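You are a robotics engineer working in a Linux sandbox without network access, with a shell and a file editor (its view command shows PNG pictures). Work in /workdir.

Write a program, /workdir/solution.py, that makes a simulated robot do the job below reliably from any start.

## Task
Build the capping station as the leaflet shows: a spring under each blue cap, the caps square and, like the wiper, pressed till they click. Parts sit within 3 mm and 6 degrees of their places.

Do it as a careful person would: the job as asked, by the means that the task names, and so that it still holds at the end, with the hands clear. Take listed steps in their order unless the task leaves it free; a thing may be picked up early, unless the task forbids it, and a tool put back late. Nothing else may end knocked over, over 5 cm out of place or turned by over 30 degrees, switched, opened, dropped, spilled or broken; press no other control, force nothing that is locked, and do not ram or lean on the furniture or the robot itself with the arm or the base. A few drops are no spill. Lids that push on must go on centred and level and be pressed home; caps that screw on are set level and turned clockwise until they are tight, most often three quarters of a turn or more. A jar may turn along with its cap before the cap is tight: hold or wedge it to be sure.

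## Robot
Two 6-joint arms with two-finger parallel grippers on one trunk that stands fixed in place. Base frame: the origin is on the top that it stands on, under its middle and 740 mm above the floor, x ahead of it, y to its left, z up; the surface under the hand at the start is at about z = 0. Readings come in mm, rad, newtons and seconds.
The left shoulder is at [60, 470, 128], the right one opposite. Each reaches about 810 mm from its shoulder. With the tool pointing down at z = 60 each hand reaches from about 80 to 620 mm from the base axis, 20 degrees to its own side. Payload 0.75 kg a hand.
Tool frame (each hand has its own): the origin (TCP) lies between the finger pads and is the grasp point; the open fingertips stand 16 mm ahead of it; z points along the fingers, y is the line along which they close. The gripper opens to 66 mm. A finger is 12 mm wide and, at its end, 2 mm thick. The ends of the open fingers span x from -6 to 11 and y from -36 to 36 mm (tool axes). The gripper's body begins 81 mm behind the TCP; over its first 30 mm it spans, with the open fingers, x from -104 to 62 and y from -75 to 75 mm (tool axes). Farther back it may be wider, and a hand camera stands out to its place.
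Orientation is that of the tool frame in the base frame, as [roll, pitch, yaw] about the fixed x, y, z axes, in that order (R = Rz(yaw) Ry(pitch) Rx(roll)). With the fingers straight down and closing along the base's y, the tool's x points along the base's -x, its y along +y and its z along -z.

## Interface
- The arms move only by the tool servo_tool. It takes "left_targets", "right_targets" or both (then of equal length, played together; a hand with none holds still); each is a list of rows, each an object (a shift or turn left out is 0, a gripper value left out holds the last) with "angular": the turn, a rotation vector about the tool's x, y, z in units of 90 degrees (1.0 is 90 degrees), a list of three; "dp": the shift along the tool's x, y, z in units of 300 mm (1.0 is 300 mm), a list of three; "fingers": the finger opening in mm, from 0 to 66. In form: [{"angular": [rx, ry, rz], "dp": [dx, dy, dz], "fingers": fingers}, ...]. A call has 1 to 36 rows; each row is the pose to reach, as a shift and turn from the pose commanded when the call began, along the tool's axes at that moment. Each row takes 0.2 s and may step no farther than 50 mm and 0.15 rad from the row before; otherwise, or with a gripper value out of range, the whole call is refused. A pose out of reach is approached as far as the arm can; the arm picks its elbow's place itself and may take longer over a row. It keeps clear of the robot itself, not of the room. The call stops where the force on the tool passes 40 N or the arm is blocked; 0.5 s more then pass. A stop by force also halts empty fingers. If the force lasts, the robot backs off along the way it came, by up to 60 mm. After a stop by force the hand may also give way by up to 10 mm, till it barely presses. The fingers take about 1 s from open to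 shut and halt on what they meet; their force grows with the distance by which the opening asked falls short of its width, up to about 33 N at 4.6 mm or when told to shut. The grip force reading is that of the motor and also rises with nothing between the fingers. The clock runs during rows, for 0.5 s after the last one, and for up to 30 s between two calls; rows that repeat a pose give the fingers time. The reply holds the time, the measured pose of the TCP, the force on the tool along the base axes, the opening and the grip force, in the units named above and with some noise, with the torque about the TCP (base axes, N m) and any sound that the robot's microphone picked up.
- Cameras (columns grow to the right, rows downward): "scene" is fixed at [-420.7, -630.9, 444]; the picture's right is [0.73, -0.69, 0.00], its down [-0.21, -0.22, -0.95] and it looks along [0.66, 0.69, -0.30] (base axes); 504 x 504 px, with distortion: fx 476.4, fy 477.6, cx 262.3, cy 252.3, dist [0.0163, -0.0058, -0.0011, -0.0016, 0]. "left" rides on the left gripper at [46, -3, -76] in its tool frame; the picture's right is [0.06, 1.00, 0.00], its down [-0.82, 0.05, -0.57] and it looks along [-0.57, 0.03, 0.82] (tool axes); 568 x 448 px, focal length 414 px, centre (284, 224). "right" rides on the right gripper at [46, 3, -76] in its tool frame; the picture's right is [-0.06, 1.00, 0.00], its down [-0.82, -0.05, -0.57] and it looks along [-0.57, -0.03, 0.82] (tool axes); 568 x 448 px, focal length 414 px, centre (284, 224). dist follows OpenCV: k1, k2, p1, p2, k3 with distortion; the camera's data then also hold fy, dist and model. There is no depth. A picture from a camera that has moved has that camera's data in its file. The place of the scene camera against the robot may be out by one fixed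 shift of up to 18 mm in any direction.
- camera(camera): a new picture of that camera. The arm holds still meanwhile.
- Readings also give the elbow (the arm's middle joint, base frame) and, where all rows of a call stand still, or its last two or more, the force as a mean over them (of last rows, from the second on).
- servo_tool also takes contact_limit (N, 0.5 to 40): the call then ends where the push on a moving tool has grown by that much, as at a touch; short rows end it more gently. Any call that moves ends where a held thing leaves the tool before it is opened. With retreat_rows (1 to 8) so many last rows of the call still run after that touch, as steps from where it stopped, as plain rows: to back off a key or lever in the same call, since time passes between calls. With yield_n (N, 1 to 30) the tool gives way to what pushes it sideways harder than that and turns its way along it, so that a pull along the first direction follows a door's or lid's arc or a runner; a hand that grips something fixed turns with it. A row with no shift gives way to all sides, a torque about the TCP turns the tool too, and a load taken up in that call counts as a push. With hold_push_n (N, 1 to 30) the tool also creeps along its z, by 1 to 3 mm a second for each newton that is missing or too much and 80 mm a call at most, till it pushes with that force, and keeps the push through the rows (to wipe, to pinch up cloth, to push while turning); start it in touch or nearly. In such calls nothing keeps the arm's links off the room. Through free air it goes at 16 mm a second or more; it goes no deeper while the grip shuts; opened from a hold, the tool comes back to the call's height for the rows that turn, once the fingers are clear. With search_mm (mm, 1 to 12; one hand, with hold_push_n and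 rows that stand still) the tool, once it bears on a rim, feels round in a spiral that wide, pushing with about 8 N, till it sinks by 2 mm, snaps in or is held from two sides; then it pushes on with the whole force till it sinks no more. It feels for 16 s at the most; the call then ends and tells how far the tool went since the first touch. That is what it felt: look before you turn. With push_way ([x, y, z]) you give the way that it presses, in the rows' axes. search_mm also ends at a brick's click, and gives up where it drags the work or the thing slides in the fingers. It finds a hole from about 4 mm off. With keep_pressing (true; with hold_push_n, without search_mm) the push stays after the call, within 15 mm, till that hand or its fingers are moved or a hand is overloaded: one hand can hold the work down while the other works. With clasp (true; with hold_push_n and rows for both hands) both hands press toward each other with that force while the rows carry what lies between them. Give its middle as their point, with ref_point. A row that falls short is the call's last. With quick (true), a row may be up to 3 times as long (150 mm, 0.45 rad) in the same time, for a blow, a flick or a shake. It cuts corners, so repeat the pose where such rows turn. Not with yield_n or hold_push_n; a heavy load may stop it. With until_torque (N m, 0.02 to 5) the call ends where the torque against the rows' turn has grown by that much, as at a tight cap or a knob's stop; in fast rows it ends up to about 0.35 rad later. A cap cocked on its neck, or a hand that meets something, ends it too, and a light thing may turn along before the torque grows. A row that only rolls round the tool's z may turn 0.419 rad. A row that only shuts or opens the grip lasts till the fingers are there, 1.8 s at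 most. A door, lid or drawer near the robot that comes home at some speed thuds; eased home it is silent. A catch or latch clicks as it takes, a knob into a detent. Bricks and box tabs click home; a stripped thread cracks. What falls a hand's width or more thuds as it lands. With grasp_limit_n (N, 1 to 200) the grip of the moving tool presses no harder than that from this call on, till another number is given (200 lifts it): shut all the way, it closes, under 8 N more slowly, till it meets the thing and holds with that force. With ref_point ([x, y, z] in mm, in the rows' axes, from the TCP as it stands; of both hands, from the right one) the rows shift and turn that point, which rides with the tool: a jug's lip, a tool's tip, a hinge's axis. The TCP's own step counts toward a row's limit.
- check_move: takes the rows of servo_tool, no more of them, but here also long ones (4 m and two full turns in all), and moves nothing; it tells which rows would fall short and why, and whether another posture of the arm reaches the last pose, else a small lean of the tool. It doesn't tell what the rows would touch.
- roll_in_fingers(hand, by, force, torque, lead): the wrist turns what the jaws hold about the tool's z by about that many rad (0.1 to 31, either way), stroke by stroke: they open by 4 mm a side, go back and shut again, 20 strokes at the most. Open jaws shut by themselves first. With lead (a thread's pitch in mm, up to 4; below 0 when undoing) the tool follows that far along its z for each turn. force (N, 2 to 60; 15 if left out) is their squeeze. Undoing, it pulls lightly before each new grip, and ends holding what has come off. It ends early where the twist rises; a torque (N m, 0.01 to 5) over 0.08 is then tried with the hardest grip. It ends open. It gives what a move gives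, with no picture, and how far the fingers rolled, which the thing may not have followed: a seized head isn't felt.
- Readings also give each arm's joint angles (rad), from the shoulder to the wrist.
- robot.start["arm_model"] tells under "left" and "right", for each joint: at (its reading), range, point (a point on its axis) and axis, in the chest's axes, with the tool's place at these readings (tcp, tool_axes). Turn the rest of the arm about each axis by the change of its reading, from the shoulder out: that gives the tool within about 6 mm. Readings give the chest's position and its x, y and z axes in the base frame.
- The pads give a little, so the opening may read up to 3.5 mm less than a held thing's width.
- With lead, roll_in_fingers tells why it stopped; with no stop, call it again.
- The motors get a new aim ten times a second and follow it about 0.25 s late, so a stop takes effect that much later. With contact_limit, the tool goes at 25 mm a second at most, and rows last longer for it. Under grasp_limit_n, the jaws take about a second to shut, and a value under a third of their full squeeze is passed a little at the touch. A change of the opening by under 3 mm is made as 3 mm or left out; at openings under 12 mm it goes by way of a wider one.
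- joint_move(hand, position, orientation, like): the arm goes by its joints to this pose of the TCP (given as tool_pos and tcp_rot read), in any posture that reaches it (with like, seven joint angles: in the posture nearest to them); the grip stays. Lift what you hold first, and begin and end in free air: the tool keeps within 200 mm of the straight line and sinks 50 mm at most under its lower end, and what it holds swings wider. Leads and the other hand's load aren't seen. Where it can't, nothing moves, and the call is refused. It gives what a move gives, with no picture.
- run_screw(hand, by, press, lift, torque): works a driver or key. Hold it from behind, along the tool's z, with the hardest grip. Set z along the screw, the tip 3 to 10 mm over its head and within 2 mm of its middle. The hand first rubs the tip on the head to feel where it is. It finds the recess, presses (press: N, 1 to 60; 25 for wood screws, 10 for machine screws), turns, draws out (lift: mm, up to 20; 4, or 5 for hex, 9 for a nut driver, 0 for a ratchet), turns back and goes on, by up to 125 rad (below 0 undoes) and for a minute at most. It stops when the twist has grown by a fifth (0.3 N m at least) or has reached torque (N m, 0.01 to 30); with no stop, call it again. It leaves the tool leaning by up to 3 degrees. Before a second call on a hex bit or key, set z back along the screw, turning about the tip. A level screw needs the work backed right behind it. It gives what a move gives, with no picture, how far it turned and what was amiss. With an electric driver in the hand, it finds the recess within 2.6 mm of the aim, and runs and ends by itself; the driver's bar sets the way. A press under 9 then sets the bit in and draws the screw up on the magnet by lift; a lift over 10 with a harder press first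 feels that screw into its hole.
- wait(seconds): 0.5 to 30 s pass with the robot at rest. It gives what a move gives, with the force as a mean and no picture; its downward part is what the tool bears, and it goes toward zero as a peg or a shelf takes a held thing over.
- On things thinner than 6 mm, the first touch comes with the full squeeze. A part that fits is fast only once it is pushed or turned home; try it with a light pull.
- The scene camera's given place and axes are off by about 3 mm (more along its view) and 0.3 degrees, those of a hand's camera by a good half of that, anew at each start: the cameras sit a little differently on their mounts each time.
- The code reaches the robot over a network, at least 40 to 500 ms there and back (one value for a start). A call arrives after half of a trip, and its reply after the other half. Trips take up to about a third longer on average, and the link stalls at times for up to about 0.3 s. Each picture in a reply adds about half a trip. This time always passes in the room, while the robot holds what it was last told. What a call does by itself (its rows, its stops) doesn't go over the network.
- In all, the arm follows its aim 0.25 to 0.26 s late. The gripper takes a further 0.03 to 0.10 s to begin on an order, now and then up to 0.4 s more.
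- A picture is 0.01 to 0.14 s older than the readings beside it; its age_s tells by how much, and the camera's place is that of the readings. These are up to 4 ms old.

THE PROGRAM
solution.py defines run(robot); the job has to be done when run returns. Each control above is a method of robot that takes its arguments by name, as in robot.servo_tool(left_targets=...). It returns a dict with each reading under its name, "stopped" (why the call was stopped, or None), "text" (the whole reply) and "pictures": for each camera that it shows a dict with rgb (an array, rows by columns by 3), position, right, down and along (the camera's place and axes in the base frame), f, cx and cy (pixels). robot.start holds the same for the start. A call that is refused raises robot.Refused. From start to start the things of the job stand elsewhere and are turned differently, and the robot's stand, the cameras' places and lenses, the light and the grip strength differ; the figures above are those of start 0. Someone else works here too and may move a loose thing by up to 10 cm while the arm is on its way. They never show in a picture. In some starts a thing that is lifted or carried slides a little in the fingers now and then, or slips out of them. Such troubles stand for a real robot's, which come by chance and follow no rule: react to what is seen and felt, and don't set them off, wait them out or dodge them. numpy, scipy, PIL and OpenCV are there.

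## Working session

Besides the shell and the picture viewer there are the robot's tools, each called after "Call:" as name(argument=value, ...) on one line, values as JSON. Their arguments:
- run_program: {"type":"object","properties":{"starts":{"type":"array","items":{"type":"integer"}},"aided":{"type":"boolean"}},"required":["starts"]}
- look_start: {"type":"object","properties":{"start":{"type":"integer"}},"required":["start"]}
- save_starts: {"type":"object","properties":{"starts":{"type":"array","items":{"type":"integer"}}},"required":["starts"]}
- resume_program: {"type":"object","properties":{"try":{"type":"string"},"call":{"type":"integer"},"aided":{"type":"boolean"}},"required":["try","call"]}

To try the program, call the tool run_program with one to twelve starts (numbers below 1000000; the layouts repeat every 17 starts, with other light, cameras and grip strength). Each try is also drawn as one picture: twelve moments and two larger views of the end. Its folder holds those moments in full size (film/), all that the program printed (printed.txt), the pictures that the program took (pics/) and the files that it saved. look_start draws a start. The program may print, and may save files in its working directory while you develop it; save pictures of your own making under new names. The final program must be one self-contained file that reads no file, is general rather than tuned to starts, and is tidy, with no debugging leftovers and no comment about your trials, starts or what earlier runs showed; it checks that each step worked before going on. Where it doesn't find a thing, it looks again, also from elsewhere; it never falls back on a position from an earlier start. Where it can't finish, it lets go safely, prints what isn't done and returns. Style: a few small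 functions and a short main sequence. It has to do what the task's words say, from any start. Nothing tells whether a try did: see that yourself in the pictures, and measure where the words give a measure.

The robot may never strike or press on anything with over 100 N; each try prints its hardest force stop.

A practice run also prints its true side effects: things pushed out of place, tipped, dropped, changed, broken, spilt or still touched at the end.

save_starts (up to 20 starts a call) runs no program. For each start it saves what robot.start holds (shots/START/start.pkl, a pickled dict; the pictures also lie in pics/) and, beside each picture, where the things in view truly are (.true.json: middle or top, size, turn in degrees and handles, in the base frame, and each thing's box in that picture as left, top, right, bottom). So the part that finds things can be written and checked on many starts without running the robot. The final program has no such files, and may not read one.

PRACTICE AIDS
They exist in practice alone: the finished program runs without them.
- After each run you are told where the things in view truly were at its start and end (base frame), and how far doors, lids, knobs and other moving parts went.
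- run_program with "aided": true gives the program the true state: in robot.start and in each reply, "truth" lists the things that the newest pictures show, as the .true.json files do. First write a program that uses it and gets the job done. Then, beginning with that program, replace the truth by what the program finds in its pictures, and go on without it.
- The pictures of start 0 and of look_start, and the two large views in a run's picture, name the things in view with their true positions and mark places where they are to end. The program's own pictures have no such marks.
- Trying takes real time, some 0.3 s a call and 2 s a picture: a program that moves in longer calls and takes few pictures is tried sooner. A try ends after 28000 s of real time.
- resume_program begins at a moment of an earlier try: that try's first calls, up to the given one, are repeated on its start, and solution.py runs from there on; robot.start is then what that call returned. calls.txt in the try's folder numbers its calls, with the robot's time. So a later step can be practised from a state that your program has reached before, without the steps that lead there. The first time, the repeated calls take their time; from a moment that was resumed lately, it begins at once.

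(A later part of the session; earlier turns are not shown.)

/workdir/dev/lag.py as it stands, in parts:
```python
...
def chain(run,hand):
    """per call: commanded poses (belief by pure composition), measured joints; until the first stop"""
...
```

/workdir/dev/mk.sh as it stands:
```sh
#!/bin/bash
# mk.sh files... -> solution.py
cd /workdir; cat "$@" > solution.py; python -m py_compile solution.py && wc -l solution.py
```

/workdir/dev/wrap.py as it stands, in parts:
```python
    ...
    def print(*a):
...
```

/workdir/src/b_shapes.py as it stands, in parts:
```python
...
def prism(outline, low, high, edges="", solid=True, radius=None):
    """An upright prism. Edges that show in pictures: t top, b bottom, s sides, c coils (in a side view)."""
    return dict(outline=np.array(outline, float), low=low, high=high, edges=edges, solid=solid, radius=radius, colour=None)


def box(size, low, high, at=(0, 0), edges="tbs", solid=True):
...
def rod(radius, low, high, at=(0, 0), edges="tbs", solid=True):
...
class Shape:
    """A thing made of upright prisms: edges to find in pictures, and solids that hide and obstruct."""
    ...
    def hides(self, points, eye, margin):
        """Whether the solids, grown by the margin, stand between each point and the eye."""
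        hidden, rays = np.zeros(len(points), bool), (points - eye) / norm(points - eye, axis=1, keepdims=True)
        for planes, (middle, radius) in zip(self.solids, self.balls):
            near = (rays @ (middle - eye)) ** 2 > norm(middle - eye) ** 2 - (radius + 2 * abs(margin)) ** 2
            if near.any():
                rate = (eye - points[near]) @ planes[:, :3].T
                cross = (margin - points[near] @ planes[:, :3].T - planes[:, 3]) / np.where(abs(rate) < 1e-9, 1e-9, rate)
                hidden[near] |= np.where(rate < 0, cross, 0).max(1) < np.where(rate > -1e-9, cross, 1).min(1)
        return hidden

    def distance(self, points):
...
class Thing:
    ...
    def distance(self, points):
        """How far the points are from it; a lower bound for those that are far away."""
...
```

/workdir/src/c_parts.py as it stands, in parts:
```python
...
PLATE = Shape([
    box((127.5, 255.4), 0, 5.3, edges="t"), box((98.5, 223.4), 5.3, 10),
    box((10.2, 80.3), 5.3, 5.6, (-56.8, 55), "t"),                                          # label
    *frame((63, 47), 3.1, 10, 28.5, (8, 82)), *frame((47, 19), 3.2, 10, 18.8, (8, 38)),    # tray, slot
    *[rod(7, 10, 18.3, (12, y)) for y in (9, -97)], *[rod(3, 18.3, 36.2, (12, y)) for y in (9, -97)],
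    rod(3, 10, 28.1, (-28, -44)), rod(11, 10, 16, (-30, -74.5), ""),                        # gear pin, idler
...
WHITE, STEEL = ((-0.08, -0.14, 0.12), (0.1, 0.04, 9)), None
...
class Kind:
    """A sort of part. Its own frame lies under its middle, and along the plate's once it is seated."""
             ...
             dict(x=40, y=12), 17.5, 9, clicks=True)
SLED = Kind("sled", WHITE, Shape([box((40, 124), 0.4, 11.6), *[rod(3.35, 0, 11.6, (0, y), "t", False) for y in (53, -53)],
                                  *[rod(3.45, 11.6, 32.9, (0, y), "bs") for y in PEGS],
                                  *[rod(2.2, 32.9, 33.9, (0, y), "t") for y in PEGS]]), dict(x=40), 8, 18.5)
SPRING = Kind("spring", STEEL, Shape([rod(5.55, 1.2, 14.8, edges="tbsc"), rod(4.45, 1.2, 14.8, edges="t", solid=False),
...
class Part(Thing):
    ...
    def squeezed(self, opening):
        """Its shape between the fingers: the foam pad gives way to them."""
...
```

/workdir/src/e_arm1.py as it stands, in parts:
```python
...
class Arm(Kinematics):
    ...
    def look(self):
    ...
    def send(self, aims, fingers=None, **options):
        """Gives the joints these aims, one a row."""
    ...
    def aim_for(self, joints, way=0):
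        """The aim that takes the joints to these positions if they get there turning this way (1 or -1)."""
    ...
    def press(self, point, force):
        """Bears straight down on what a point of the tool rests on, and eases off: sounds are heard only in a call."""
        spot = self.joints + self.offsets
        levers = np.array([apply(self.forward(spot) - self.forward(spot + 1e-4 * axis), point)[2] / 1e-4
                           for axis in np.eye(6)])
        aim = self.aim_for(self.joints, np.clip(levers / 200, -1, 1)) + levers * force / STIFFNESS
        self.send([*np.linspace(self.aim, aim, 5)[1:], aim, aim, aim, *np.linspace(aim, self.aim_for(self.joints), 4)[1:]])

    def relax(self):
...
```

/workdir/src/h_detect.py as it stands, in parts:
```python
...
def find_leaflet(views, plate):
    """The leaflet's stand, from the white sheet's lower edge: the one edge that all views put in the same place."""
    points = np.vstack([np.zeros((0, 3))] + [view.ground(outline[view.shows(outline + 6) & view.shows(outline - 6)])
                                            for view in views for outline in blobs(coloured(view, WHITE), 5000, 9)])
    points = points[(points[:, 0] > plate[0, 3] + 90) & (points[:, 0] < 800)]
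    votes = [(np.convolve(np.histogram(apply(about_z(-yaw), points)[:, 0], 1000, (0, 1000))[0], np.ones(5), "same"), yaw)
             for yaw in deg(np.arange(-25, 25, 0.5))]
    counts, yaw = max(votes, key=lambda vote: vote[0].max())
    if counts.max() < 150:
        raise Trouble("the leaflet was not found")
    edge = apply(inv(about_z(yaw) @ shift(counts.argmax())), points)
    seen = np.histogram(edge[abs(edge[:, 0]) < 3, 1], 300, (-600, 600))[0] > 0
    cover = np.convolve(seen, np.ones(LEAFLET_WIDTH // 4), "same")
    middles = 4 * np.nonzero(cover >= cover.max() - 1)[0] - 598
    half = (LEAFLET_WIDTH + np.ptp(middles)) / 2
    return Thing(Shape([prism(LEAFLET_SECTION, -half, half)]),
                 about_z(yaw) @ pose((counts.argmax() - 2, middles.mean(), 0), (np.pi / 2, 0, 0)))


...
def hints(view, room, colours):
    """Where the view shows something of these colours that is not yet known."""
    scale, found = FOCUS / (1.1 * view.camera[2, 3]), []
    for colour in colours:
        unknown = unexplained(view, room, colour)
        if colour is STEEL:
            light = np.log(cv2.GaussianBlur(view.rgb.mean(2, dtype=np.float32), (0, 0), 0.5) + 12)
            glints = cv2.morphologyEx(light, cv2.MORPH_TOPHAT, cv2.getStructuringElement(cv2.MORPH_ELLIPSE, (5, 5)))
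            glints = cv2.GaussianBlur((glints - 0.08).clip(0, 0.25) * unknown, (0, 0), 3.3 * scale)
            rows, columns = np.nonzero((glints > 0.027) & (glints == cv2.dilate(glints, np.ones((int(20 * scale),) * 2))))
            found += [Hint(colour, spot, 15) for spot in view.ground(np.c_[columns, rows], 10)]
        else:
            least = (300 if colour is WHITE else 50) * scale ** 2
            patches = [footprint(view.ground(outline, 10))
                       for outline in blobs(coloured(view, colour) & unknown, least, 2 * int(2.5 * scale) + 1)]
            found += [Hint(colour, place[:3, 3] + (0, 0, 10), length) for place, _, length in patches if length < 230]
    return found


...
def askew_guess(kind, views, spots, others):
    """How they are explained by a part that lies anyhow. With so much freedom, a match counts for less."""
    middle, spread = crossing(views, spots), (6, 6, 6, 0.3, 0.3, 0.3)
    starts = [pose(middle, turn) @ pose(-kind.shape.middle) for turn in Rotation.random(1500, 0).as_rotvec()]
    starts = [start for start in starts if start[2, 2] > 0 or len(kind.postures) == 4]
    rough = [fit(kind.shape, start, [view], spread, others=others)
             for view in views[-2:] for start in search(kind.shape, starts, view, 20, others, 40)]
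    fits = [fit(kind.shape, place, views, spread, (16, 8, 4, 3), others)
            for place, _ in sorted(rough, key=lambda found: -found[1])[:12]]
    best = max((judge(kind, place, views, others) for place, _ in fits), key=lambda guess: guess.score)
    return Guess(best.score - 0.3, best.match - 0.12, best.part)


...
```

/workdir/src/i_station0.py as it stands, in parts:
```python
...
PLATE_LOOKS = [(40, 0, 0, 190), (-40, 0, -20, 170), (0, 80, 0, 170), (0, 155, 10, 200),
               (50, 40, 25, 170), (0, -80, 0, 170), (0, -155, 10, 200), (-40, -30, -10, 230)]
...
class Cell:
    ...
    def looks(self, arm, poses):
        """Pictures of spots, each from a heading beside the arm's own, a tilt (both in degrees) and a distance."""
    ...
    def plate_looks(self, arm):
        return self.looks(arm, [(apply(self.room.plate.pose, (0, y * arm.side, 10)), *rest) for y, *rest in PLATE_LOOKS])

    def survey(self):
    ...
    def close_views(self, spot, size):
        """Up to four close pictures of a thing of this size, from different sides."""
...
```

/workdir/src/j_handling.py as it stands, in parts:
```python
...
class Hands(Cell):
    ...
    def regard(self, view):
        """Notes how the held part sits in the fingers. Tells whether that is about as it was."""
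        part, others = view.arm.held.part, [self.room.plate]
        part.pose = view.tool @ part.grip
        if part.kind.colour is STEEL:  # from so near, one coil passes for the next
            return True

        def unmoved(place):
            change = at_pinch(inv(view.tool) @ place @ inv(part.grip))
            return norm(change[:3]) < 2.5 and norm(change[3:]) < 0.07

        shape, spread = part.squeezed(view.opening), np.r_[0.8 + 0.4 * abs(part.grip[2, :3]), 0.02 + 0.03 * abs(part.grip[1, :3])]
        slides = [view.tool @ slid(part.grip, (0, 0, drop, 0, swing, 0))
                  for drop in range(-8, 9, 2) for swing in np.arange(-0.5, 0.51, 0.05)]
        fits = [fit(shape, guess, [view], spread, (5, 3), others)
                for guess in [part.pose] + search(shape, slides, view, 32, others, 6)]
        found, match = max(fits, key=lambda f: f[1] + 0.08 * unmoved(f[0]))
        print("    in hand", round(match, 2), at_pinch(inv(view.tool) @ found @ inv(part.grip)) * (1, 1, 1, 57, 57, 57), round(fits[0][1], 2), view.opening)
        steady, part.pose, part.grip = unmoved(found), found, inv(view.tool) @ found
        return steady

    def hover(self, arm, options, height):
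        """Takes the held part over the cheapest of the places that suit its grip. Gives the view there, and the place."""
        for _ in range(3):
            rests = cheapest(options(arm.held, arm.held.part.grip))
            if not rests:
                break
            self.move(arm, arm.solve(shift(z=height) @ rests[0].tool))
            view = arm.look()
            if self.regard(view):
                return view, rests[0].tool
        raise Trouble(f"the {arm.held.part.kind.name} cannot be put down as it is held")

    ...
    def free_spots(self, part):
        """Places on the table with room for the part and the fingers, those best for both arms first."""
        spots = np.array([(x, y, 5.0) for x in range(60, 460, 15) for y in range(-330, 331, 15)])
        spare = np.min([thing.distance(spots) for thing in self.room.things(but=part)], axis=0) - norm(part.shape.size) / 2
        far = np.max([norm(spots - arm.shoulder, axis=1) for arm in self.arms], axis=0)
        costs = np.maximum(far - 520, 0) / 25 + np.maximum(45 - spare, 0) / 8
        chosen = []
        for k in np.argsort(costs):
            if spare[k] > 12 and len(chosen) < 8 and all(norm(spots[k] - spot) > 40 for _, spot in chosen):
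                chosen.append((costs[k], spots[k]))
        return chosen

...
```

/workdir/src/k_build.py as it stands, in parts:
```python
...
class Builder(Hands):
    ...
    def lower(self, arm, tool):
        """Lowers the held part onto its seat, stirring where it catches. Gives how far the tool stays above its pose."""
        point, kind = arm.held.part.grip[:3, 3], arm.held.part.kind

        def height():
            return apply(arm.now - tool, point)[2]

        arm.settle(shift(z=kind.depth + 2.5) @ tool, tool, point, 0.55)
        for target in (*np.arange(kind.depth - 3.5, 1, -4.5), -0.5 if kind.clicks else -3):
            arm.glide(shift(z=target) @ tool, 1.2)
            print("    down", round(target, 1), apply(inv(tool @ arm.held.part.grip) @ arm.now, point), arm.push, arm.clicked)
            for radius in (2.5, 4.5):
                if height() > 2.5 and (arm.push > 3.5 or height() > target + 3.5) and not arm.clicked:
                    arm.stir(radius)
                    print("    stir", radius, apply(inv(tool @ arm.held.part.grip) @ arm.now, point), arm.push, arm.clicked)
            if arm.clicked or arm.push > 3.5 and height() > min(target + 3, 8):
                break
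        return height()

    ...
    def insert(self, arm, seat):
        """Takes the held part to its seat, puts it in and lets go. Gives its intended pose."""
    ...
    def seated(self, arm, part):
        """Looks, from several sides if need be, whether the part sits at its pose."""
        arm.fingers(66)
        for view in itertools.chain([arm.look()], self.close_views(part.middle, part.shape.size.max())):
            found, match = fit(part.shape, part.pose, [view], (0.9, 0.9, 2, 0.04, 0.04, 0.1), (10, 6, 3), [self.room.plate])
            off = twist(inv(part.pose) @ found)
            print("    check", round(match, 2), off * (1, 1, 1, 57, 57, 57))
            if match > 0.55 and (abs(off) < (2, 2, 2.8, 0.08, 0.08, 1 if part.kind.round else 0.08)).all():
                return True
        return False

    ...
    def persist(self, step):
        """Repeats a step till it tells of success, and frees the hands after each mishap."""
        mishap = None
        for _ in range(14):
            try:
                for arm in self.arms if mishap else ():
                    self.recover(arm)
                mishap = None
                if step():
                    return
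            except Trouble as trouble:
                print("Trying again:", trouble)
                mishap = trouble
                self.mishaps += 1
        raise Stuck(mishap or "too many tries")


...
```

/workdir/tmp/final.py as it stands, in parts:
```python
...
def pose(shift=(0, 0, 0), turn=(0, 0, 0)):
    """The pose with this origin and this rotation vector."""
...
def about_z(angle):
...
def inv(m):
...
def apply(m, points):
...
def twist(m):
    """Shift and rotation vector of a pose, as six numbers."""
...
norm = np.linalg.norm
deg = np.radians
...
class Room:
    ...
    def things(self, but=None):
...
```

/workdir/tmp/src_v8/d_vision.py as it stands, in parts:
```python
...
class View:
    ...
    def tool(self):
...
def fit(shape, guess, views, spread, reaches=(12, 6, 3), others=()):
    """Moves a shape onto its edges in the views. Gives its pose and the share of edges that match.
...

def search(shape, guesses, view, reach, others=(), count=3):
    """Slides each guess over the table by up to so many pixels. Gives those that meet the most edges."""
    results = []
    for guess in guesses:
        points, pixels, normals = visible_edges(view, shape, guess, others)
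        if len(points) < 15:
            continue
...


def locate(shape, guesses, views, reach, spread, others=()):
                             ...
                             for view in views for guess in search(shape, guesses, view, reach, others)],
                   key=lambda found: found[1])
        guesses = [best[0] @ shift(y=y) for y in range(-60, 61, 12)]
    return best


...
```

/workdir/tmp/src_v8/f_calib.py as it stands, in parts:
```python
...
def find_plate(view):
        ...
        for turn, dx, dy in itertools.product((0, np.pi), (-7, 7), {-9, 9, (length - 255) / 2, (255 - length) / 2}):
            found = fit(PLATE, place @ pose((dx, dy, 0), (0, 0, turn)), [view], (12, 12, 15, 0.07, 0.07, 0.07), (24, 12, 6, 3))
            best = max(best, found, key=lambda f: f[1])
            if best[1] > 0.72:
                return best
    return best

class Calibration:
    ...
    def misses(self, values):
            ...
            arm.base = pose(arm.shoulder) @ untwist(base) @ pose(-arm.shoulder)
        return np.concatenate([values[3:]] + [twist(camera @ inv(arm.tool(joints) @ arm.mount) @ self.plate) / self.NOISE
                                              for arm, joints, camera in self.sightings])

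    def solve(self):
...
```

```bash
cd /workdir; cp -r src tmp/src_v9; python - <<'E'
import sys; sys.path.insert(0,'dev'); from sub import sub
sub('b_shapes.py','''    return dict(outline=np.array(outline, float), low=low, high=high, edges=edges, solid=solid, radius=radius, colour=None)
''','''    return dict(outline=np.array(outline, float), low=low, high=high,
                edges=edges, solid=solid, radius=radius, colour=None)
''')
sub('b_shapes.py','''                rate = (eye - points[near]) @ planes[:, :3].T
                cross = (margin - points[near] @ planes[:, :3].T - planes[:, 3]) / np.where(abs(rate) < 1e-9, 1e-9, rate)
''','''                depth = margin - points[near] @ planes[:, :3].T - planes[:, 3]
                rate = (eye - points[near]) @ planes[:, :3].T
                cross = depth / np.where(abs(rate) < 1e-9, 1e-9, rate)
''')
sub('c_parts.py','''SLED = Kind("sled", WHITE, Shape([box((40, 124), 0.4, 11.6), *[rod(3.35, 0, 11.6, (0, y), "t", False) for y in (53, -53)],
''','''SLED = Kind("sled", WHITE, Shape([box((40, 124), 0.4, 11.6),
                                  *[rod(3.35, 0, 11.6, (0, y), "t", False) for y in (53, -53)],
''')
sub('e_arm1.py','''        self.send([*np.linspace(self.aim, aim, 5)[1:], aim, aim, aim, *np.linspace(aim, self.aim_for(self.joints), 4)[1:]])
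''','''        self.send([*np.linspace(self.aim, aim, 5)[1:], aim, aim, *np.linspace(aim, self.aim_for(self.joints), 4)])
''')
sub('f_calib.py','''            found = fit(PLATE, place @ pose((dx, dy, 0), (0, 0, turn)), [view], (12, 12, 15, 0.07, 0.07, 0.07), (24, 12, 6, 3))
            best = max(best, found, key=lambda f: f[1])
''','''            guess = place @ pose((dx, dy, 0), (0, 0, turn))
            best = max(best, fit(PLATE, guess, [view], (12, 12, 15, 0.07, 0.07, 0.07), (24, 12, 6, 3)), key=match_of)
''')
sub('f_calib.py','''        return np.concatenate([values[3:]] + [twist(camera @ inv(arm.tool(joints) @ arm.mount) @ self.plate) / self.NOISE
                                              for arm, joints, camera in self.sightings])
''','''        errors = [camera @ inv(arm.tool(joints) @ arm.mount) @ self.plate for arm, joints, camera in self.sightings]
        return np.concatenate([values[3:]] + [twist(error) / self.NOISE for error in errors])
''')
sub('d_vision.py','''def search(shape, guesses, view, reach, others=(), count=3):
''','''def match_of(fitted):
    return fitted[1]


def search(shape, guesses, view, reach, others=(), count=3):
''')
sub('d_vision.py','''                   key=lambda found: found[1])
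''','''                   key=match_of)
''')
sub('h_detect.py','''    votes = [(np.convolve(np.histogram(apply(about_z(-yaw), points)[:, 0], 1000, (0, 1000))[0], np.ones(5), "same"), yaw)
             for yaw in deg(np.arange(-25, 25, 0.5))]
    counts, yaw = max(votes, key=lambda vote: vote[0].max())
    if counts.max() < 150:
''','''
    def votes(yaw):
        return np.convolve(np.histogram(apply(about_z(-yaw), points)[:, 0], 1000, (0, 1000))[0], np.ones(5), "same")

    yaw = max(deg(np.arange(-25, 25, 0.5)), key=lambda yaw: votes(yaw).max())
    counts = votes(yaw)
    if counts.max() < 150:
''')
sub('h_detect.py','''            rows, columns = np.nonzero((glints > 0.027) & (glints == cv2.dilate(glints, np.ones((int(20 * scale),) * 2))))
''','''            peaks = glints == cv2.dilate(glints, np.ones((int(20 * scale),) * 2))
            rows, columns = np.nonzero(peaks & (glints > 0.027))
''')
sub('h_detect.py','''            for place, _ in sorted(rough, key=lambda found: -found[1])[:12]]
''','''            for place, _ in sorted(rough, key=match_of, reverse=True)[:12]]
''')
sub('i_station0.py','''        return self.looks(arm, [(apply(self.room.plate.pose, (0, y * arm.side, 10)), *rest) for y, *rest in PLATE_LOOKS])
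''','''        plate = self.room.plate.pose
        return self.looks(arm, [(apply(plate, (0, y * arm.side, 10)), *rest) for y, *rest in PLATE_LOOKS])
''')
sub('j_handling.py','''        shape, spread = part.squeezed(view.opening), np.r_[0.8 + 0.4 * abs(part.grip[2, :3]), 0.02 + 0.03 * abs(part.grip[1, :3])]
''','''        shape = part.squeezed(view.opening)
        spread = np.r_[0.8 + 0.4 * abs(part.grip[2, :3]), 0.02 + 0.03 * abs(part.grip[1, :3])]
''')
sub('j_handling.py','''        found, match = max(fits, key=lambda f: f[1] + 0.08 * unmoved(f[0]))
        print("    in hand", round(match, 2), at_pinch''','''        found, _ = max(fits, key=lambda fitted: match_of(fitted) + 0.08 * unmoved(fitted[0]))
        print("    in hand", round(_, 2), at_pinch''')
sub('j_handling.py','''"""Takes the held part over the cheapest of the places that suit its grip. Gives the view there, and the place."""''','''"""Takes the held part over the cheapest place that suits its grip. Gives the view there, and the place."""''')
sub('j_handling.py','''        spare = np.min([thing.distance(spots) for thing in self.room.things(but=part)], axis=0) - norm(part.shape.size) / 2
''','''        gaps = np.min([thing.distance(spots) for thing in self.room.things(but=part)], axis=0)
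        spare = gaps - norm(part.shape.size) / 2
''')
sub('k_build.py','''"""Lowers the held part onto its seat, stirring where it catches. Gives how far the tool stays above its pose."""''','''"""Lowers the held part onto its seat, stirring where it catches. Gives by how much the tool stays too high."""''')
sub('k_build.py','''        for view in itertools.chain([arm.look()], self.close_views(part.middle, part.shape.size.max())):
            found, match = fit(part.shape, part.pose, [view], (0.9, 0.9, 2, 0.04, 0.04, 0.1), (10, 6, 3), [self.room.plate])
''','''        spread = 0.9, 0.9, 2, 0.04, 0.04, 0.1
        for view in itertools.chain([arm.look()], self.close_views(part.middle, part.shape.size.max())):
            found, match = fit(part.shape, part.pose, [view], spread, (10, 6, 3), [self.room.plate])
''')
E
cat src/*.py | grep -v '^ *print("    ' | awk 'length>120 {print NR": "length": "$0}'; sed -n '/def askew_guess/,/^def identify/p' src/h_detect.py; cat runs/027_start13/debug.txt | awk -F'[[ ]' '$2>=286 && $2<=375' | grep -v settle | cut -c1-170
```

```text
def askew_guess(kind, views, spots, others):
    """How they are explained by a part that lies anyhow. With so much freedom, a match counts for less."""
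    middle, spread = crossing(views, spots), (6, 6, 6, 0.3, 0.3, 0.3)
    starts = [pose(middle, turn) @ pose(-kind.shape.middle) for turn in Rotation.random(1500, 0).as_rotvec()]
    starts = [start for start in starts if start[2, 2] > 0 or len(kind.postures) == 4]
    rough = [fit(kind.shape, start, [view], spread, others=others)
             for view in views[-2:] for start in search(kind.shape, starts, view, 20, others, 40)]
    fits = [fit(kind.shape, place, views, spread, (16, 8, 4, 3), others)
            for place, _ in sorted(rough, key=match_of, reverse=True)[:12]]
    best = max((judge(kind, place, views, others) for place, _ in fits), key=lambda guess: guess.score)
    return Guess(best.score - 0.3, best.match - 0.12, best.part)


def identify(hint, views, room):
[287 772s 100]     SLIP sled [290.21 -15.3   83.5 ] [ 12.73 -41.33  83.5 ]
[287 772s 100] Trying again: sled dropped on purpose
[298 772s 110]     inspected sled 0.66 [353.32 -15.11  16.95] [-0. -0. -1.] 2
[300 772s 142]     inspected sled 0.6 [353.35 -14.48  16.95] [-0. -0. -1.] 3
[302 772s 163]     inspected sled 0.62 [353.04 -17.32  16.95] [-0.  0. -1.] 4
[302 772s 185]     at last sled 0.62 [353.04 -17.32  16.95] [-0.  0. -1.] 4
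[302 772s 185]     found True at [361.83  -2.92  10.  ]
[302 772s 186]     plan sled False right [353.04 -17.32  33.9 ] 40 58 38.3 30
[304 772s 187]     see sled 0.34 [ 2.34 -4.18  0.72 -0.07 -0.01 -3.14]
[304 772s 187]     strays []
[304 772s 187] Trying again: the sled or something beside it has moved
[313 772s 197]     inspected sled 0.57 [353.76 -15.51  16.95] [ 0. -0. -1.] 2
[315 772s 212]     inspected sled 0.58 [353.97 -15.04  16.95] [ 0. -0. -1.] 3
[317 772s 233]     inspected sled 0.6 [354.08 -14.05  16.95] [ 0. -0. -1.] 4
[317 772s 255]     at last sled 0.87 [361.03 -15.28  14.54] [ 0.62  0.   -0.78] 4
[317 772s 255]     found True at [359.06  -3.69  10.  ]
[317 772s 255] Trying again: there is no way to take the sled
[325 772s 274]     inspected sled 0.65 [354.26 -15.22  16.95] [ 0. -0. -1.] 2
[328 772s 286]     inspected sled 0.64 [354.04 -14.01  16.95] [ 0.  0. -1.] 3
[330 772s 323]     inspected sled 0.65 [353.34 -14.11  16.95] [-0.  0. -1.] 4
[330 772s 342]     at last sled 0.86 [360.98 -15.08  14.5 ] [ 0.62  0.   -0.78] 4
[330 772s 342]     found True at [357.73  -3.9   10.  ]
[330 772s 342] Trying again: there is no way to take the sled
[338 772s 352]     inspected sled 0.62 [352.45 -22.26  16.95] [-0.  0. -1.] 2
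[340 772s 385]     inspected sled 0.6 [353.54 -13.62  16.95] [-0.  0. -1.] 3
[342 772s 408]     inspected sled 0.6 [353.88 -14.04  16.95] [ 0.  0. -1.] 4
[342 772s 430]     at last sled 0.87 [360.96 -15.42  14.9 ] [-0.63 -0.   -0.78] 4
[342 772s 430]     found True at [358.39  -3.95  10.  ]
[342 772s 430] Trying again: there is no way to take the sled
[350 772s 441]     inspected sled 0.63 [353.68 -12.15  16.95] [-0. -0. -1.] 2
[352 772s 472]     inspected sled 0.6 [353.55 -13.51  16.95] [-0. -0. -1.] 3
[354 772s 494]     inspected sled 0.61 [353.09 -17.34  16.95] [-0. -0. -1.] 4
[354 772s 517]     at last sled 0.61 [353.09 -17.34  16.95] [-0. -0. -1.] 4
[354 772s 517]     found True at [358.21  -3.4   10.  ]
[354 772s 518]     plan sled False left [353.09 -17.34  33.9 ] 40 58 38.4 30
[357 772s 519]     see sled 0.31 [  1.17 -16.62   0.47   0.03  -0.01   2.22]
[357 772s 519]     strays []
[357 772s 519] Trying again: the sled or something beside it has moved
[367 772s 530]     inspected sled 0.54 [353.41 -14.89  16.95] [ 0. -0. -1.] 2
[369 772s 561]     inspected sled 0.56 [352.89 -21.94  16.95] [ 0.  0. -1.] 3
[371 772s 581]     inspected sled 0.57 [353.82 -14.47  16.95] [ 0. -0. -1.] 4
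[371 772s 604]     at last sled 0.87 [360.89 -15.44  15.1 ] [ 0.63  0.   -0.78] 4
[371 772s 604]     found True at [358.83  -3.43  10.  ]
[371 772s 604] Trying again: there is no way to take the sled
```

```bash
cd /workdir; python - <<'E'
import sys; sys.path.insert(0,'dev'); from sub import sub
sub('k_build.py','''            except Trouble as trouble:
                print("Trying again:", trouble)
''','''            except (Trouble, ValueError) as trouble:  # the latter where a picture shows too little to work on
                print("Trying again:", trouble)
''')
E
grep -h peak runs/027_*/debug.txt; dev/mk.sh src/*.py dev/log.py dev/wrap.py; python -c "print([(n,n%17) for n in range(300,323)])"
```

```text
[559 1398s 118]     peak MB 273
[736 1922s 183]     peak MB 271
[662 1759s 164]     peak MB 273
[476 2122s 1280]     peak MB 271
[676 1968s 173]     peak MB 270
[558 1616s 277]     peak MB 273
[747 2251s 192]     peak MB 272
[566 1452s 193]     peak MB 269
[768 2055s 245]     peak MB 269
[643 1840s 143]     peak MB 277
1620 solution.py
[(300, 11), (301, 12), (302, 13), (303, 14), (304, 15), (305, 16), (306, 0), (307, 1), (308, 2), (309, 3), (310, 4), (311, 5), (312, 6), (313, 7), (314, 8), (315, 9), (316, 10), (317, 11), (318, 12), (319, 13), (320, 14), (321, 15), (322, 16)]
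```

Call:
run_program(starts=[300,301,302,303,305,307,309,310,313,315,316], aided=false)

```text
start 300: the program ran to its end; ended at 1379 s after 538 calls; force stops 0; side effects: none; picture: runs/028_start300/film.png
truly, at the start (base frame, mm): lift gear middle [192.0, -230.0, 11.0], turned -20.0 degrees; waste ink pad middle [212.0, 214.0, 17.0], turned 172.0 degrees; spittoon funnel middle [408.0, 426.0, 15.0], turned 13.0 degrees; cap sled middle [389.0, 262.0, 17.0], turned -85.0 degrees; cap spring middle [382.0, 42.0, 8.0], turned -17.0 degrees; cap spring middle [320.0, -163.0, 8.0], turned 40.0 degrees; cap spring middle [427.0, -404.0, 8.0], turned -175.0 degrees; cap spring middle [286.0, -41.0, 18.0], turned -131.0 degrees; nozzle wiper middle [200.0, 393.0, 16.0], turned 69.0 degrees; nozzle cap middle [288.0, -234.0, 9.0], turned -20.0 degrees; nozzle cap middle [271.0, -354.0, 9.0], turned -173.0 degrees; nozzle cap middle [246.0, -199.0, 9.0], turned -176.0 degrees; station leaflet middle [578.0, 11.0, 133.0], turned -90.0 degrees; peg strip middle [375.0, -255.0, 8.0], turned -90.0 degrees
truly, at the end (base frame, mm): lift gear middle [249.0, -19.0, 21.0], turned -14.0 degrees; spittoon funnel middle [285.0, 108.0, 45.0], turned 90.0 degrees; cap sled middle [289.0, -19.0, 36.0], turned -90.0 degrees; cap spring middle [289.0, 17.0, 39.0], turned -33.0 degrees; cap spring middle [288.0, -31.0, 39.0], turned 111.0 degrees; cap spring middle [289.0, -56.0, 39.0], turned 128.0 degrees; nozzle wiper middle [285.0, 63.0, 26.0], turned 90.0 degrees; nozzle cap middle [289.0, -55.0, 55.0], turned 90.0 degrees; nozzle cap middle [289.0, -31.0, 55.0], turned 90.0 degrees; nozzle cap middle [289.0, 17.0, 55.0], turned -90.0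 degrees; nozzle cap middle [289.0, -7.0, 55.0], turned -90.0 degrees; peg strip middle [375.0, -255.0, 8.0], turned -90.0 degrees
237 Trying again: there is no way to take the wiper
533 The capping station is built.

start 301: the program ran to its end; ended at 1397 s after 483 calls; force stops 0; side effects: none; picture: runs/028_start301/film.png
truly, at the start (base frame, mm): lift gear middle [302.0, -234.0, 11.0], turned -107.0 degrees; waste ink pad middle [128.0, 286.0, 17.0], turned -131.0 degrees; spittoon funnel middle [81.0, 178.0, 15.0], turned 120.0 degrees; cap sled middle [435.0, 149.0, 17.0], turned 88.0 degrees; cap spring middle [245.0, -158.0, 8.0], turned 114.0 degrees; cap spring middle [278.0, -75.0, 8.0], turned -167.0 degrees; cap spring middle [368.0, -396.0, 8.0], turned 32.0 degrees; cap spring middle [421.0, -33.0, 8.0], turned 158.0 degrees; nozzle wiper middle [458.0, 273.0, 16.0], turned -75.0 degrees; nozzle cap middle [448.0, -96.0, 9.0], turned 49.0 degrees; nozzle cap middle [250.0, -116.0, 9.0], turned -26.0 degrees; nozzle cap middle [377.0, 114.0, 9.0], turned 161.0 degrees; nozzle cap middle [366.0, -86.0, 9.0], turned 80.0 degrees; peg strip middle [375.0, -205.0, 8.0], turned -90.0 degrees; station leaflet middle [601.0, 70.0, 133.0], turned -91.0 degrees
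truly, at the end (base frame, mm): lift gear middle [249.0, 31.0, 21.0], turned -87.0 degrees; waste ink pad middle [285.0, 157.0, 27.0], turned -90.0 degrees; spittoon funnel middle [285.0, 157.0, 45.0], turned -90.0 degrees; cap sled middle [289.0, 31.0, 36.0], turned 90.0 degrees; cap spring middle [289.0, 43.0, 39.0], turned -127.0 degrees; cap spring middle [289.0, 19.0, 39.0], turned 38.0 degrees; cap spring middle [289.0, -5.0, 39.0], turned 172.0 degrees; nozzle wiper middle [285.0, 113.0, 26.0], turned -90.0 degrees; nozzle cap middle [289.0, 43.0, 55.0], turned -90.0 degrees; nozzle cap middle [289.0, -5.0, 55.0], turned 90.0 degrees; nozzle cap middle [289.0, 67.0, 55.0], turned 90.0 degrees; nozzle cap middle [289.0, 19.0, 55.0], turned 90.0 degrees; peg strip middle [375.0, -205.0, 8.0], turned -90.0 degrees
479 The capping station is built.

start 302: the program ran to its end; ended at 1491 s after 570 calls; force stops 0; side effects: none; picture: runs/028_start302/film.png
truly, at the start (base frame, mm): lift gear middle [201.0, -163.0, 11.0], turned 31.0 degrees; waste ink pad middle [188.0, 374.0, 17.0], turned -15.0 degrees; spittoon funnel middle [418.0, 185.0, 15.0], turned -51.0 degrees; cap sled middle [287.0, 280.0, 17.0], turned 179.0 degrees; cap spring middle [435.0, -276.0, 8.0], turned -108.0 degrees; cap spring middle [353.0, -411.0, 8.0], turned 31.0 degrees; cap spring middle [408.0, 108.0, 8.0], turned 142.0 degrees; cap spring middle [169.0, -42.0, 8.0], turned -114.0 degrees; nozzle wiper middle [432.0, 24.0, 16.0], turned -30.0 degrees; nozzle cap middle [32.0, -190.0, 9.0], turned 100.0 degrees; nozzle cap middle [443.0, -77.0, 9.0], turned 73.0 degrees; nozzle cap middle [445.0, -165.0, 9.0], turned -122.0 degrees; peg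 strip middle [375.0, -255.0, 8.0], turned -90.0 degrees; station leaflet middle [607.0, -20.0, 133.0], turned -95.0 degrees
truly, at the end (base frame, mm): lift gear middle [249.0, -19.0, 21.0], turned 20.0 degrees; spittoon funnel middle [284.0, 107.0, 45.0], turned -90.0 degrees; cap sled middle [289.0, -19.0, 36.0], turned 90.0 degrees; cap spring middle [289.0, -32.0, 39.0], turned -45.0 degrees; cap spring middle [289.0, -55.0, 39.0], turned 142.0 degrees; cap spring middle [288.0, -7.0, 39.0], turned 125.0 degrees; cap spring middle [288.0, 17.0, 39.0], turned -98.0 degrees; nozzle wiper middle [285.0, 63.0, 26.0], turned 90.0 degrees; nozzle cap middle [289.0, 17.0, 55.0], turned 90.0 degrees; nozzle cap middle [289.0, -55.0, 55.0], turned 90.0 degrees; nozzle cap middle [289.0, -31.0, 55.0], turned -90.0 degrees; nozzle cap middle [289.0, -7.0, 55.0], turned -90.0 degrees; peg strip middle [375.0, -255.0, 8.0], turned -90.0 degrees
169 Trying again: the spring or something beside it has moved
398 Trying again: there is no way to take the spring
566 The capping station is built.

start 303: the program ran to its end; ended at 1381 s after 540 calls; force stops 0; side effects: none; picture: runs/028_start303/film.png
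truly, at the start (base frame, mm): lift gear middle [126.0, -290.0, 11.0], turned 131.0 degrees; waste ink pad middle [390.0, 117.0, 17.0], turned 2.0 degrees; spittoon funnel middle [262.0, 226.0, 15.0], turned 167.0 degrees; cap sled middle [392.0, 322.0, 17.0], turned 161.0 degrees; cap spring middle [434.0, -223.0, 6.0], turned 101.0 degrees; cap spring middle [306.0, -56.0, 18.0], turned -145.0 degrees; cap spring middle [357.0, -300.0, 8.0], turned 14.0 degrees; nozzle wiper middle [184.0, 280.0, 16.0], turned -158.0 degrees; nozzle cap middle [248.0, -153.0, 9.0], turned 44.0 degrees; nozzle cap middle [414.0, -415.0, 9.0], turned 128.0 degrees; nozzle cap middle [207.0, -216.0, 9.0], turned -59.0 degrees; nozzle cap middle [303.0, -168.0, 9.0], turned -59.0 degrees; peg strip middle [453.0, -189.0, 8.0], turned -71.0 degrees; station leaflet middle [624.0, 29.0, 133.0], turned -90.0 degrees
truly, at the end (base frame, mm): lift gear middle [249.0, -19.0, 21.0], turned 128.0 degrees; spittoon funnel middle [285.0, 107.0, 45.0], turned -90.0 degrees; cap sled middle [289.0, -20.0, 36.0], turned 90.0 degrees; cap spring middle [289.0, -56.0, 39.0], turned 15.0 degrees; nozzle wiper middle [285.0, 63.0, 26.0], turned 90.0 degrees; nozzle cap middle [289.0, 16.0, 55.0], turned 90.0 degrees; nozzle cap middle [289.0, -32.0, 55.0], turned -90.0 degrees; nozzle cap middle [289.0, -8.0, 55.0], turned -90.0 degrees; nozzle cap middle [289.0, -56.0, 55.0], turned -90.0 degrees; peg strip middle [453.0, -189.0, 8.0], turned -71.0 degrees
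536 The capping station is built.

start 305: the program ran to its end; ended at 1515 s after 532 calls; force stops 0; side effects: none; picture: runs/028_start305/film.png
truly, at the start (base frame, mm): lift gear middle [242.0, -194.0, 11.0], turned -92.0 degrees; waste ink pad middle [433.0, 419.0, 17.0], turned 140.0 degrees; spittoon funnel middle [160.0, 300.0, 15.0], turned -45.0 degrees; cap sled middle [347.0, 307.0, 17.0], turned 89.0 degrees; cap spring middle [277.0, -44.0, 14.0], turned 108.0 degrees; cap spring middle [180.0, -234.0, 8.0], turned 32.0 degrees; cap spring middle [420.0, -188.0, 8.0], turned -99.0 degrees; cap spring middle [371.0, -35.0, 8.0], turned 173.0 degrees; nozzle wiper middle [272.0, 382.0, 16.0], turned -22.0 degrees; nozzle cap middle [428.0, -233.0, 9.0], turned -30.0 degrees; nozzle cap middle [455.0, -19.0, 9.0], turned 164.0 degrees; nozzle cap middle [398.0, 49.0, 9.0], turned -54.0 degrees; nozzle cap middle [509.0, -343.0, 9.0], turned 4.0 degrees; peg strip middle [375.0, -205.0, 8.0], turned -90.0 degrees; station leaflet middle [597.0, 54.0, 133.0], turned -92.0 degrees
truly, at the end (base frame, mm): lift gear middle [249.0, 31.0, 21.0], turned -81.0 degrees; waste ink pad middle [285.0, 156.0, 27.0], turned 90.0 degrees; spittoon funnel middle [285.0, 157.0, 45.0], turned 90.0 degrees; cap sled middle [289.0, 31.0, 36.0], turned 90.0 degrees; cap spring middle [289.0, 43.0, 39.0], turned 40.0 degrees; cap spring middle [289.0, 19.0, 39.0], turned -69.0 degrees; cap spring middle [289.0, -5.0, 39.0], turned -161.0 degrees; nozzle wiper middle [285.0, 113.0, 26.0], turned -90.0 degrees; nozzle cap middle [289.0, 19.0, 55.0], turned 90.0 degrees; nozzle cap middle [289.0, -5.0, 55.0], turned -90.0 degrees;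 nozzle cap middle [289.0, 67.0, 55.0], turned -89.0 degrees; nozzle cap middle [289.0, 43.0, 55.0], turned -90.0 degrees; peg strip middle [375.0, -205.0, 8.0], turned -90.0 degrees
282 Trying again: the spring or something beside it has moved
298 Trying again: the spring or something beside it has moved
472 Trying again: the cap or something beside it has moved
527 The capping station is built.

start 307: the program ran to its end; ended at 1630 s after 588 calls; force stops 0; side effects: none; picture: runs/028_start307/film.png
truly, at the start (base frame, mm): lift gear middle [414.0, -32.0, 11.0], turned 115.0 degrees; waste ink pad middle [105.0, 26.0, 17.0], turned 138.0 degrees; spittoon funnel middle [398.0, 265.0, 15.0], turned 72.0 degrees; cap sled middle [211.0, 279.0, 17.0], turned -176.0 degrees; cap spring middle [341.0, 54.0, 14.0], turned -75.0 degrees; cap spring middle [286.0, -245.0, 8.0], turned -51.0 degrees; cap spring middle [96.0, -183.0, 8.0], turned 66.0 degrees; cap spring middle [164.0, -101.0, 8.0], turned -95.0 degrees; nozzle wiper middle [436.0, 411.0, 16.0], turned 81.0 degrees; nozzle cap middle [236.0, -278.0, 9.0], turned 61.0 degrees; nozzle cap middle [459.0, 142.0, 9.0], turned -58.0 degrees; nozzle cap middle [320.0, -164.0, 9.0], turned -41.0 degrees; peg strip middle [375.0, -255.0, 8.0], turned -90.0 degrees; station leaflet middle [614.0, -77.0, 133.0], turned -91.0 degrees
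truly, at the end (base frame, mm): lift gear middle [249.0, -19.0, 21.0], turned 130.0 degrees; spittoon funnel middle [285.0, 107.0, 45.0], turned 90.0 degrees; cap sled middle [289.0, -19.0, 36.0], turned 90.0 degrees; cap spring middle [289.0, -31.0, 39.0], turned -36.0 degrees; cap spring middle [289.0, -55.0, 39.0], turned 82.0 degrees; cap spring middle [289.0, -7.0, 39.0], turned -119.0 degrees; nozzle wiper middle [285.0, 63.0, 26.0], turned -90.0 degrees; nozzle cap middle [289.0, -7.0, 55.0], turned 90.0 degrees; nozzle cap middle [289.0, -55.0, 55.0], turned 90.0 degrees; nozzle cap middle [289.0, 17.0, 55.0], turned -90.0 degrees; nozzle cap middle [289.0, -31.0, 55.0], turned -90.0 degrees; peg strip middle [375.0, -255.0, 8.0], turned -90.0 degrees
353 Trying again: the spring or something beside it has moved
401 Trying again: the spring or something beside it has moved
428 Trying again: the spring or something beside it has moved
514 Trying again: the cap or something beside it has moved
553 Trying again: the cap or something beside it has moved
584 The capping station is built.

start 309: the program ran to its end; ended at 1167 s after 451 calls; force stops 0; side effects: none; picture: runs/028_start309/film.png
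truly, at the start (base frame, mm): lift gear middle [106.0, -61.0, 11.0], turned -157.0 degrees; waste ink pad middle [28.0, 198.0, 17.0], turned -146.0 degrees; cap sled middle [442.0, 358.0, 17.0], turned 97.0 degrees; cap spring middle [353.0, -102.0, 8.0], turned -159.0 degrees; cap spring middle [369.0, -16.0, 8.0], turned 97.0 degrees; cap spring middle [327.0, 110.0, 8.0], turned 93.0 degrees; cap spring middle [151.0, -327.0, 8.0], turned 68.0 degrees; nozzle wiper middle [202.0, 232.0, 16.0], turned 7.0 degrees; nozzle cap middle [142.0, -119.0, 9.0], turned -173.0 degrees; nozzle cap middle [389.0, -279.0, 9.0], turned 14.0 degrees; nozzle cap middle [337.0, 27.0, 9.0], turned 97.0 degrees; nozzle cap middle [231.0, -151.0, 9.0], turned 93.0 degrees; station leaflet middle [554.0, -16.0, 133.0], turned -85.0 degrees; peg strip middle [325.0, -255.0, 8.0], turned -90.0 degrees
truly, at the end (base frame, mm): lift gear middle [199.0, -19.0, 21.0], turned -146.0 degrees; spittoon funnel middle [236.0, 107.0, 45.0], turned 90.0 degrees; cap sled middle [239.0, -19.0, 36.0], turned 90.0 degrees; cap spring middle [239.0, -31.0, 39.0], turned 115.0 degrees; cap spring middle [239.0, -7.0, 39.0], turned 52.0 degrees; cap spring middle [239.0, -55.0, 39.0], turned 53.0 degrees; nozzle wiper middle [235.0, 63.0, 26.0], turned -90.0 degrees; nozzle cap middle [239.0, -55.0, 55.0], turned -90.0 degrees; nozzle cap middle [239.0, 17.0, 55.0], turned 90.0 degrees; nozzle cap middle [239.0, -7.0, 55.0], turned 90.0 degrees; nozzle cap middle [239.0, -31.0, 55.0], turned 90.0 degrees; peg strip middle [325.0, -255.0, 8.0], turned -90.0 degrees
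447 The capping station is built.

start 310: the program ran to its end; ended at 1412 s after 521 calls; force stops 0; side effects: none; picture: runs/028_start310/film.png
truly, at the start (base frame, mm): lift gear middle [265.0, -149.0, 11.0], turned -72.0 degrees; waste ink pad middle [440.0, 111.0, 17.0], turned 161.0 degrees; spittoon funnel middle [178.0, 331.0, 15.0], turned -172.0 degrees; cap sled middle [429.0, 315.0, 17.0], turned -144.0 degrees; cap spring middle [481.0, -70.0, 8.0], turned -162.0 degrees; cap spring middle [291.0, -280.0, 8.0], turned 11.0 degrees; cap spring middle [482.0, -185.0, 8.0], turned 165.0 degrees; nozzle wiper middle [363.0, 206.0, 16.0], turned -61.0 degrees; nozzle cap middle [50.0, -75.0, 9.0], turned -90.0 degrees; nozzle cap middle [441.0, -260.0, 9.0], turned 151.0 degrees; nozzle cap middle [355.0, -427.0, 9.0], turned 40.0 degrees; nozzle cap middle [318.0, -335.0, 9.0], turned -18.0 degrees; peg strip middle [375.0, -255.0, 8.0], turned -90.0 degrees; station leaflet middle [615.0, 0.0, 133.0], turned -92.0 degrees
truly, at the end (base frame, mm): lift gear middle [249.0, -19.0, 21.0], turned -56.0 degrees; spittoon funnel middle [285.0, 108.0, 45.0], turned -90.0 degrees; cap sled middle [289.0, -19.0, 36.0], turned 90.0 degrees; cap spring middle [289.0, -56.0, 39.0], turned 168.0 degrees; cap spring middle [289.0, -7.0, 39.0], turned -11.0 degrees; cap spring middle [288.0, 16.0, 39.0], turned 159.0 degrees; nozzle wiper middle [285.0, 63.0, 26.0], turned -90.0 degrees; nozzle cap middle [289.0, -55.0, 55.0], turned -90.0 degrees; nozzle cap middle [289.0, -31.0, 55.0], turned -90.0 degrees; nozzle cap middle [289.0, 17.0, 55.0], turned 90.0 degrees; nozzle cap middle [289.0, -7.0, 55.0], turned 90.0 degrees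; peg strip middle [375.0, -255.0, 8.0], turned -90.0 degrees
517 The capping station is built.

start 313: the program ran to its end; ended at 6005 s after 1139 calls; force stops 0; side effects: none; picture: runs/028_start313/film.png
truly, at the start (base frame, mm): lift gear middle [383.0, -100.0, 11.0], turned -87.0 degrees; waste ink pad middle [133.0, 317.0, 17.0], turned -163.0 degrees; spittoon funnel middle [79.0, 208.0, 15.0], turned -62.0 degrees; cap sled middle [503.0, 300.0, 17.0], turned -158.0 degrees; cap spring middle [207.0, 5.0, 8.0], turned -55.0 degrees; cap spring middle [353.0, -32.0, 8.0], turned 141.0 degrees; cap spring middle [310.0, -150.0, 8.0], turned -166.0 degrees; cap spring middle [171.0, -151.0, 8.0], turned -165.0 degrees; nozzle wiper middle [348.0, 303.0, 16.0], turned -47.0 degrees; nozzle cap middle [188.0, -194.0, 9.0], turned 125.0 degrees; nozzle cap middle [244.0, -347.0, 9.0], turned 87.0 degrees; nozzle cap middle [381.0, 92.0, 9.0], turned -12.0 degrees; nozzle cap middle [221.0, -287.0, 9.0], turned -154.0 degrees; peg strip middle [375.0, -255.0, 8.0], turned -90.0 degrees; station leaflet middle [540.0, -96.0, 133.0], turned -83.0 degrees
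truly, at the end (base frame, mm): lift gear middle [383.0, -100.0, 11.0], turned -87.0 degrees; waste ink pad middle [133.0, 317.0, 17.0], turned -163.0 degrees; spittoon funnel middle [79.0, 208.0, 15.0], turned -62.0 degrees; cap sled middle [503.0, 300.0, 17.0], turned -158.0 degrees; cap spring middle [207.0, 5.0, 8.0], turned -55.0 degrees; cap spring middle [353.0, -32.0, 8.0], turned 141.0 degrees; cap spring middle [310.0, -150.0, 8.0], turned -166.0 degrees; cap spring middle [171.0, -151.0, 8.0], turned -165.0 degrees; nozzle wiper middle [348.0, 303.0, 16.0], turned -47.0 degrees; nozzle cap middle [188.0, -194.0, 9.0], turned 125.0 degrees; nozzle cap middle [244.0, -347.0, 9.0], turned 87.0 degrees; nozzle cap middle [381.0, 92.0, 9.0], turned -12.0 degrees; nozzle cap middle [221.0, -287.0, 9.0], turned -154.0 degrees; peg strip middle [375.0, -255.0, 8.0], turned -90.0 degrees; station leaflet middle [540.0, -96.0, 133.0], turned -83.0 degrees
497 Trying again: max() iterable argument is empty
1135 Not finished: a pad was not found. Still to be fitted: gear, pad, funnel, wiper, sled, spring, spring, spring, spring, cap, cap, cap, cap

start 315: the program ran to its end; ended at 1213 s after 461 calls; force stops 0; side effects: none; picture: runs/028_start315/film.png
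truly, at the start (base frame, mm): lift gear middle [410.0, -247.0, 11.0], turned 73.0 degrees; waste ink pad middle [371.0, 19.0, 17.0], turned -28.0 degrees; spittoon funnel middle [386.0, 118.0, 15.0], turned -107.0 degrees; cap sled middle [315.0, 404.0, 17.0], turned 60.0 degrees; cap spring middle [213.0, -413.0, 8.0], turned 52.0 degrees; cap spring middle [341.0, -162.0, 8.0], turned -66.0 degrees; cap spring middle [389.0, -55.0, 8.0], turned 69.0 degrees; cap spring middle [136.0, -97.0, 8.0], turned 99.0 degrees; nozzle wiper middle [294.0, 265.0, 16.0], turned -53.0 degrees; nozzle cap middle [187.0, -244.0, 9.0], turned -174.0 degrees; nozzle cap middle [250.0, -274.0, 9.0], turned -79.0 degrees; nozzle cap middle [148.0, -289.0, 9.0], turned 25.0 degrees; nozzle cap middle [436.0, -91.0, 9.0], turned -131.0 degrees; peg strip middle [325.0, -305.0, 8.0], turned -90.0 degrees; station leaflet middle [578.0, -53.0, 133.0], turned -92.0 degrees
truly, at the end (base frame, mm): lift gear middle [199.0, -69.0, 21.0], turned 102.0 degrees; spittoon funnel middle [235.0, 57.0, 45.0], turned -90.0 degrees; cap sled middle [239.0, -69.0, 36.0], turned -90.0 degrees; cap spring middle [239.0, -106.0, 39.0], turned 129.0 degrees; cap spring middle [238.0, -33.0, 39.0], turned 71.0 degrees; nozzle wiper middle [235.0, 13.0, 26.0], turned -90.0 degrees; nozzle cap middle [239.0, -81.0, 55.0], turned -90.0 degrees; nozzle cap middle [239.0, -57.0, 55.0], turned -90.0 degrees; nozzle cap middle [239.0, -33.0, 55.0], turned 90.0 degrees; nozzle cap middle [239.0, -105.0, 55.0], turned -90.0 degrees; peg strip middle [325.0, -305.0, 8.0], turned -90.0 degrees
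457 The capping station is built.

start 316: the program ran to its end; ended at 1649 s after 586 calls; force stops 0; side effects: none; picture: runs/028_start316/film.png
truly, at the start (base frame, mm): lift gear middle [154.0, 7.0, 11.0], turned -141.0 degrees; waste ink pad middle [333.0, 298.0, 17.0], turned -82.0 degrees; spittoon funnel middle [107.0, 293.0, 15.0], turned 109.0 degrees; cap sled middle [423.0, 401.0, 17.0], turned 143.0 degrees; cap spring middle [387.0, 43.0, 8.0], turned 64.0 degrees; cap spring middle [273.0, -229.0, 8.0], turned 65.0 degrees; cap spring middle [401.0, -265.0, 6.0], turned -141.0 degrees; cap spring middle [99.0, -36.0, 8.0], turned -168.0 degrees; nozzle wiper middle [443.0, 34.0, 16.0], turned -172.0 degrees; nozzle cap middle [317.0, -381.0, 9.0], turned -83.0 degrees; nozzle cap middle [402.0, 131.0, 9.0], turned 75.0 degrees; nozzle cap middle [218.0, -297.0, 9.0], turned -85.0 degrees; station leaflet middle [603.0, 99.0, 133.0], turned -86.0 degrees; peg strip middle [394.0, -209.0, 8.0], turned -55.0 degrees
truly, at the end (base frame, mm): lift gear middle [249.0, 31.0, 21.0], turned -152.0 degrees; spittoon funnel middle [284.0, 158.0, 45.0], turned 90.0 degrees; cap sled middle [289.0, 31.0, 36.0], turned 90.0 degrees; cap spring middle [289.0, 20.0, 39.0], turned 131.0 degrees; cap spring middle [289.0, -5.0, 39.0], turned 174.0 degrees; cap spring middle [288.0, 44.0, 39.0], turned -175.0 degrees; nozzle cap middle [289.0, 19.0, 55.0], turned -90.0 degrees; nozzle cap middle [289.0, -5.0, 55.0], turned -90.0 degrees; nozzle cap middle [289.0, 67.0, 55.0], turned 90.0 degrees; nozzle cap middle [289.0, 43.0, 55.0], turned -90.0 degrees; peg strip middle [394.0, -209.0, 8.0], turned -55.0 degrees
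582 The capping station is built.
```

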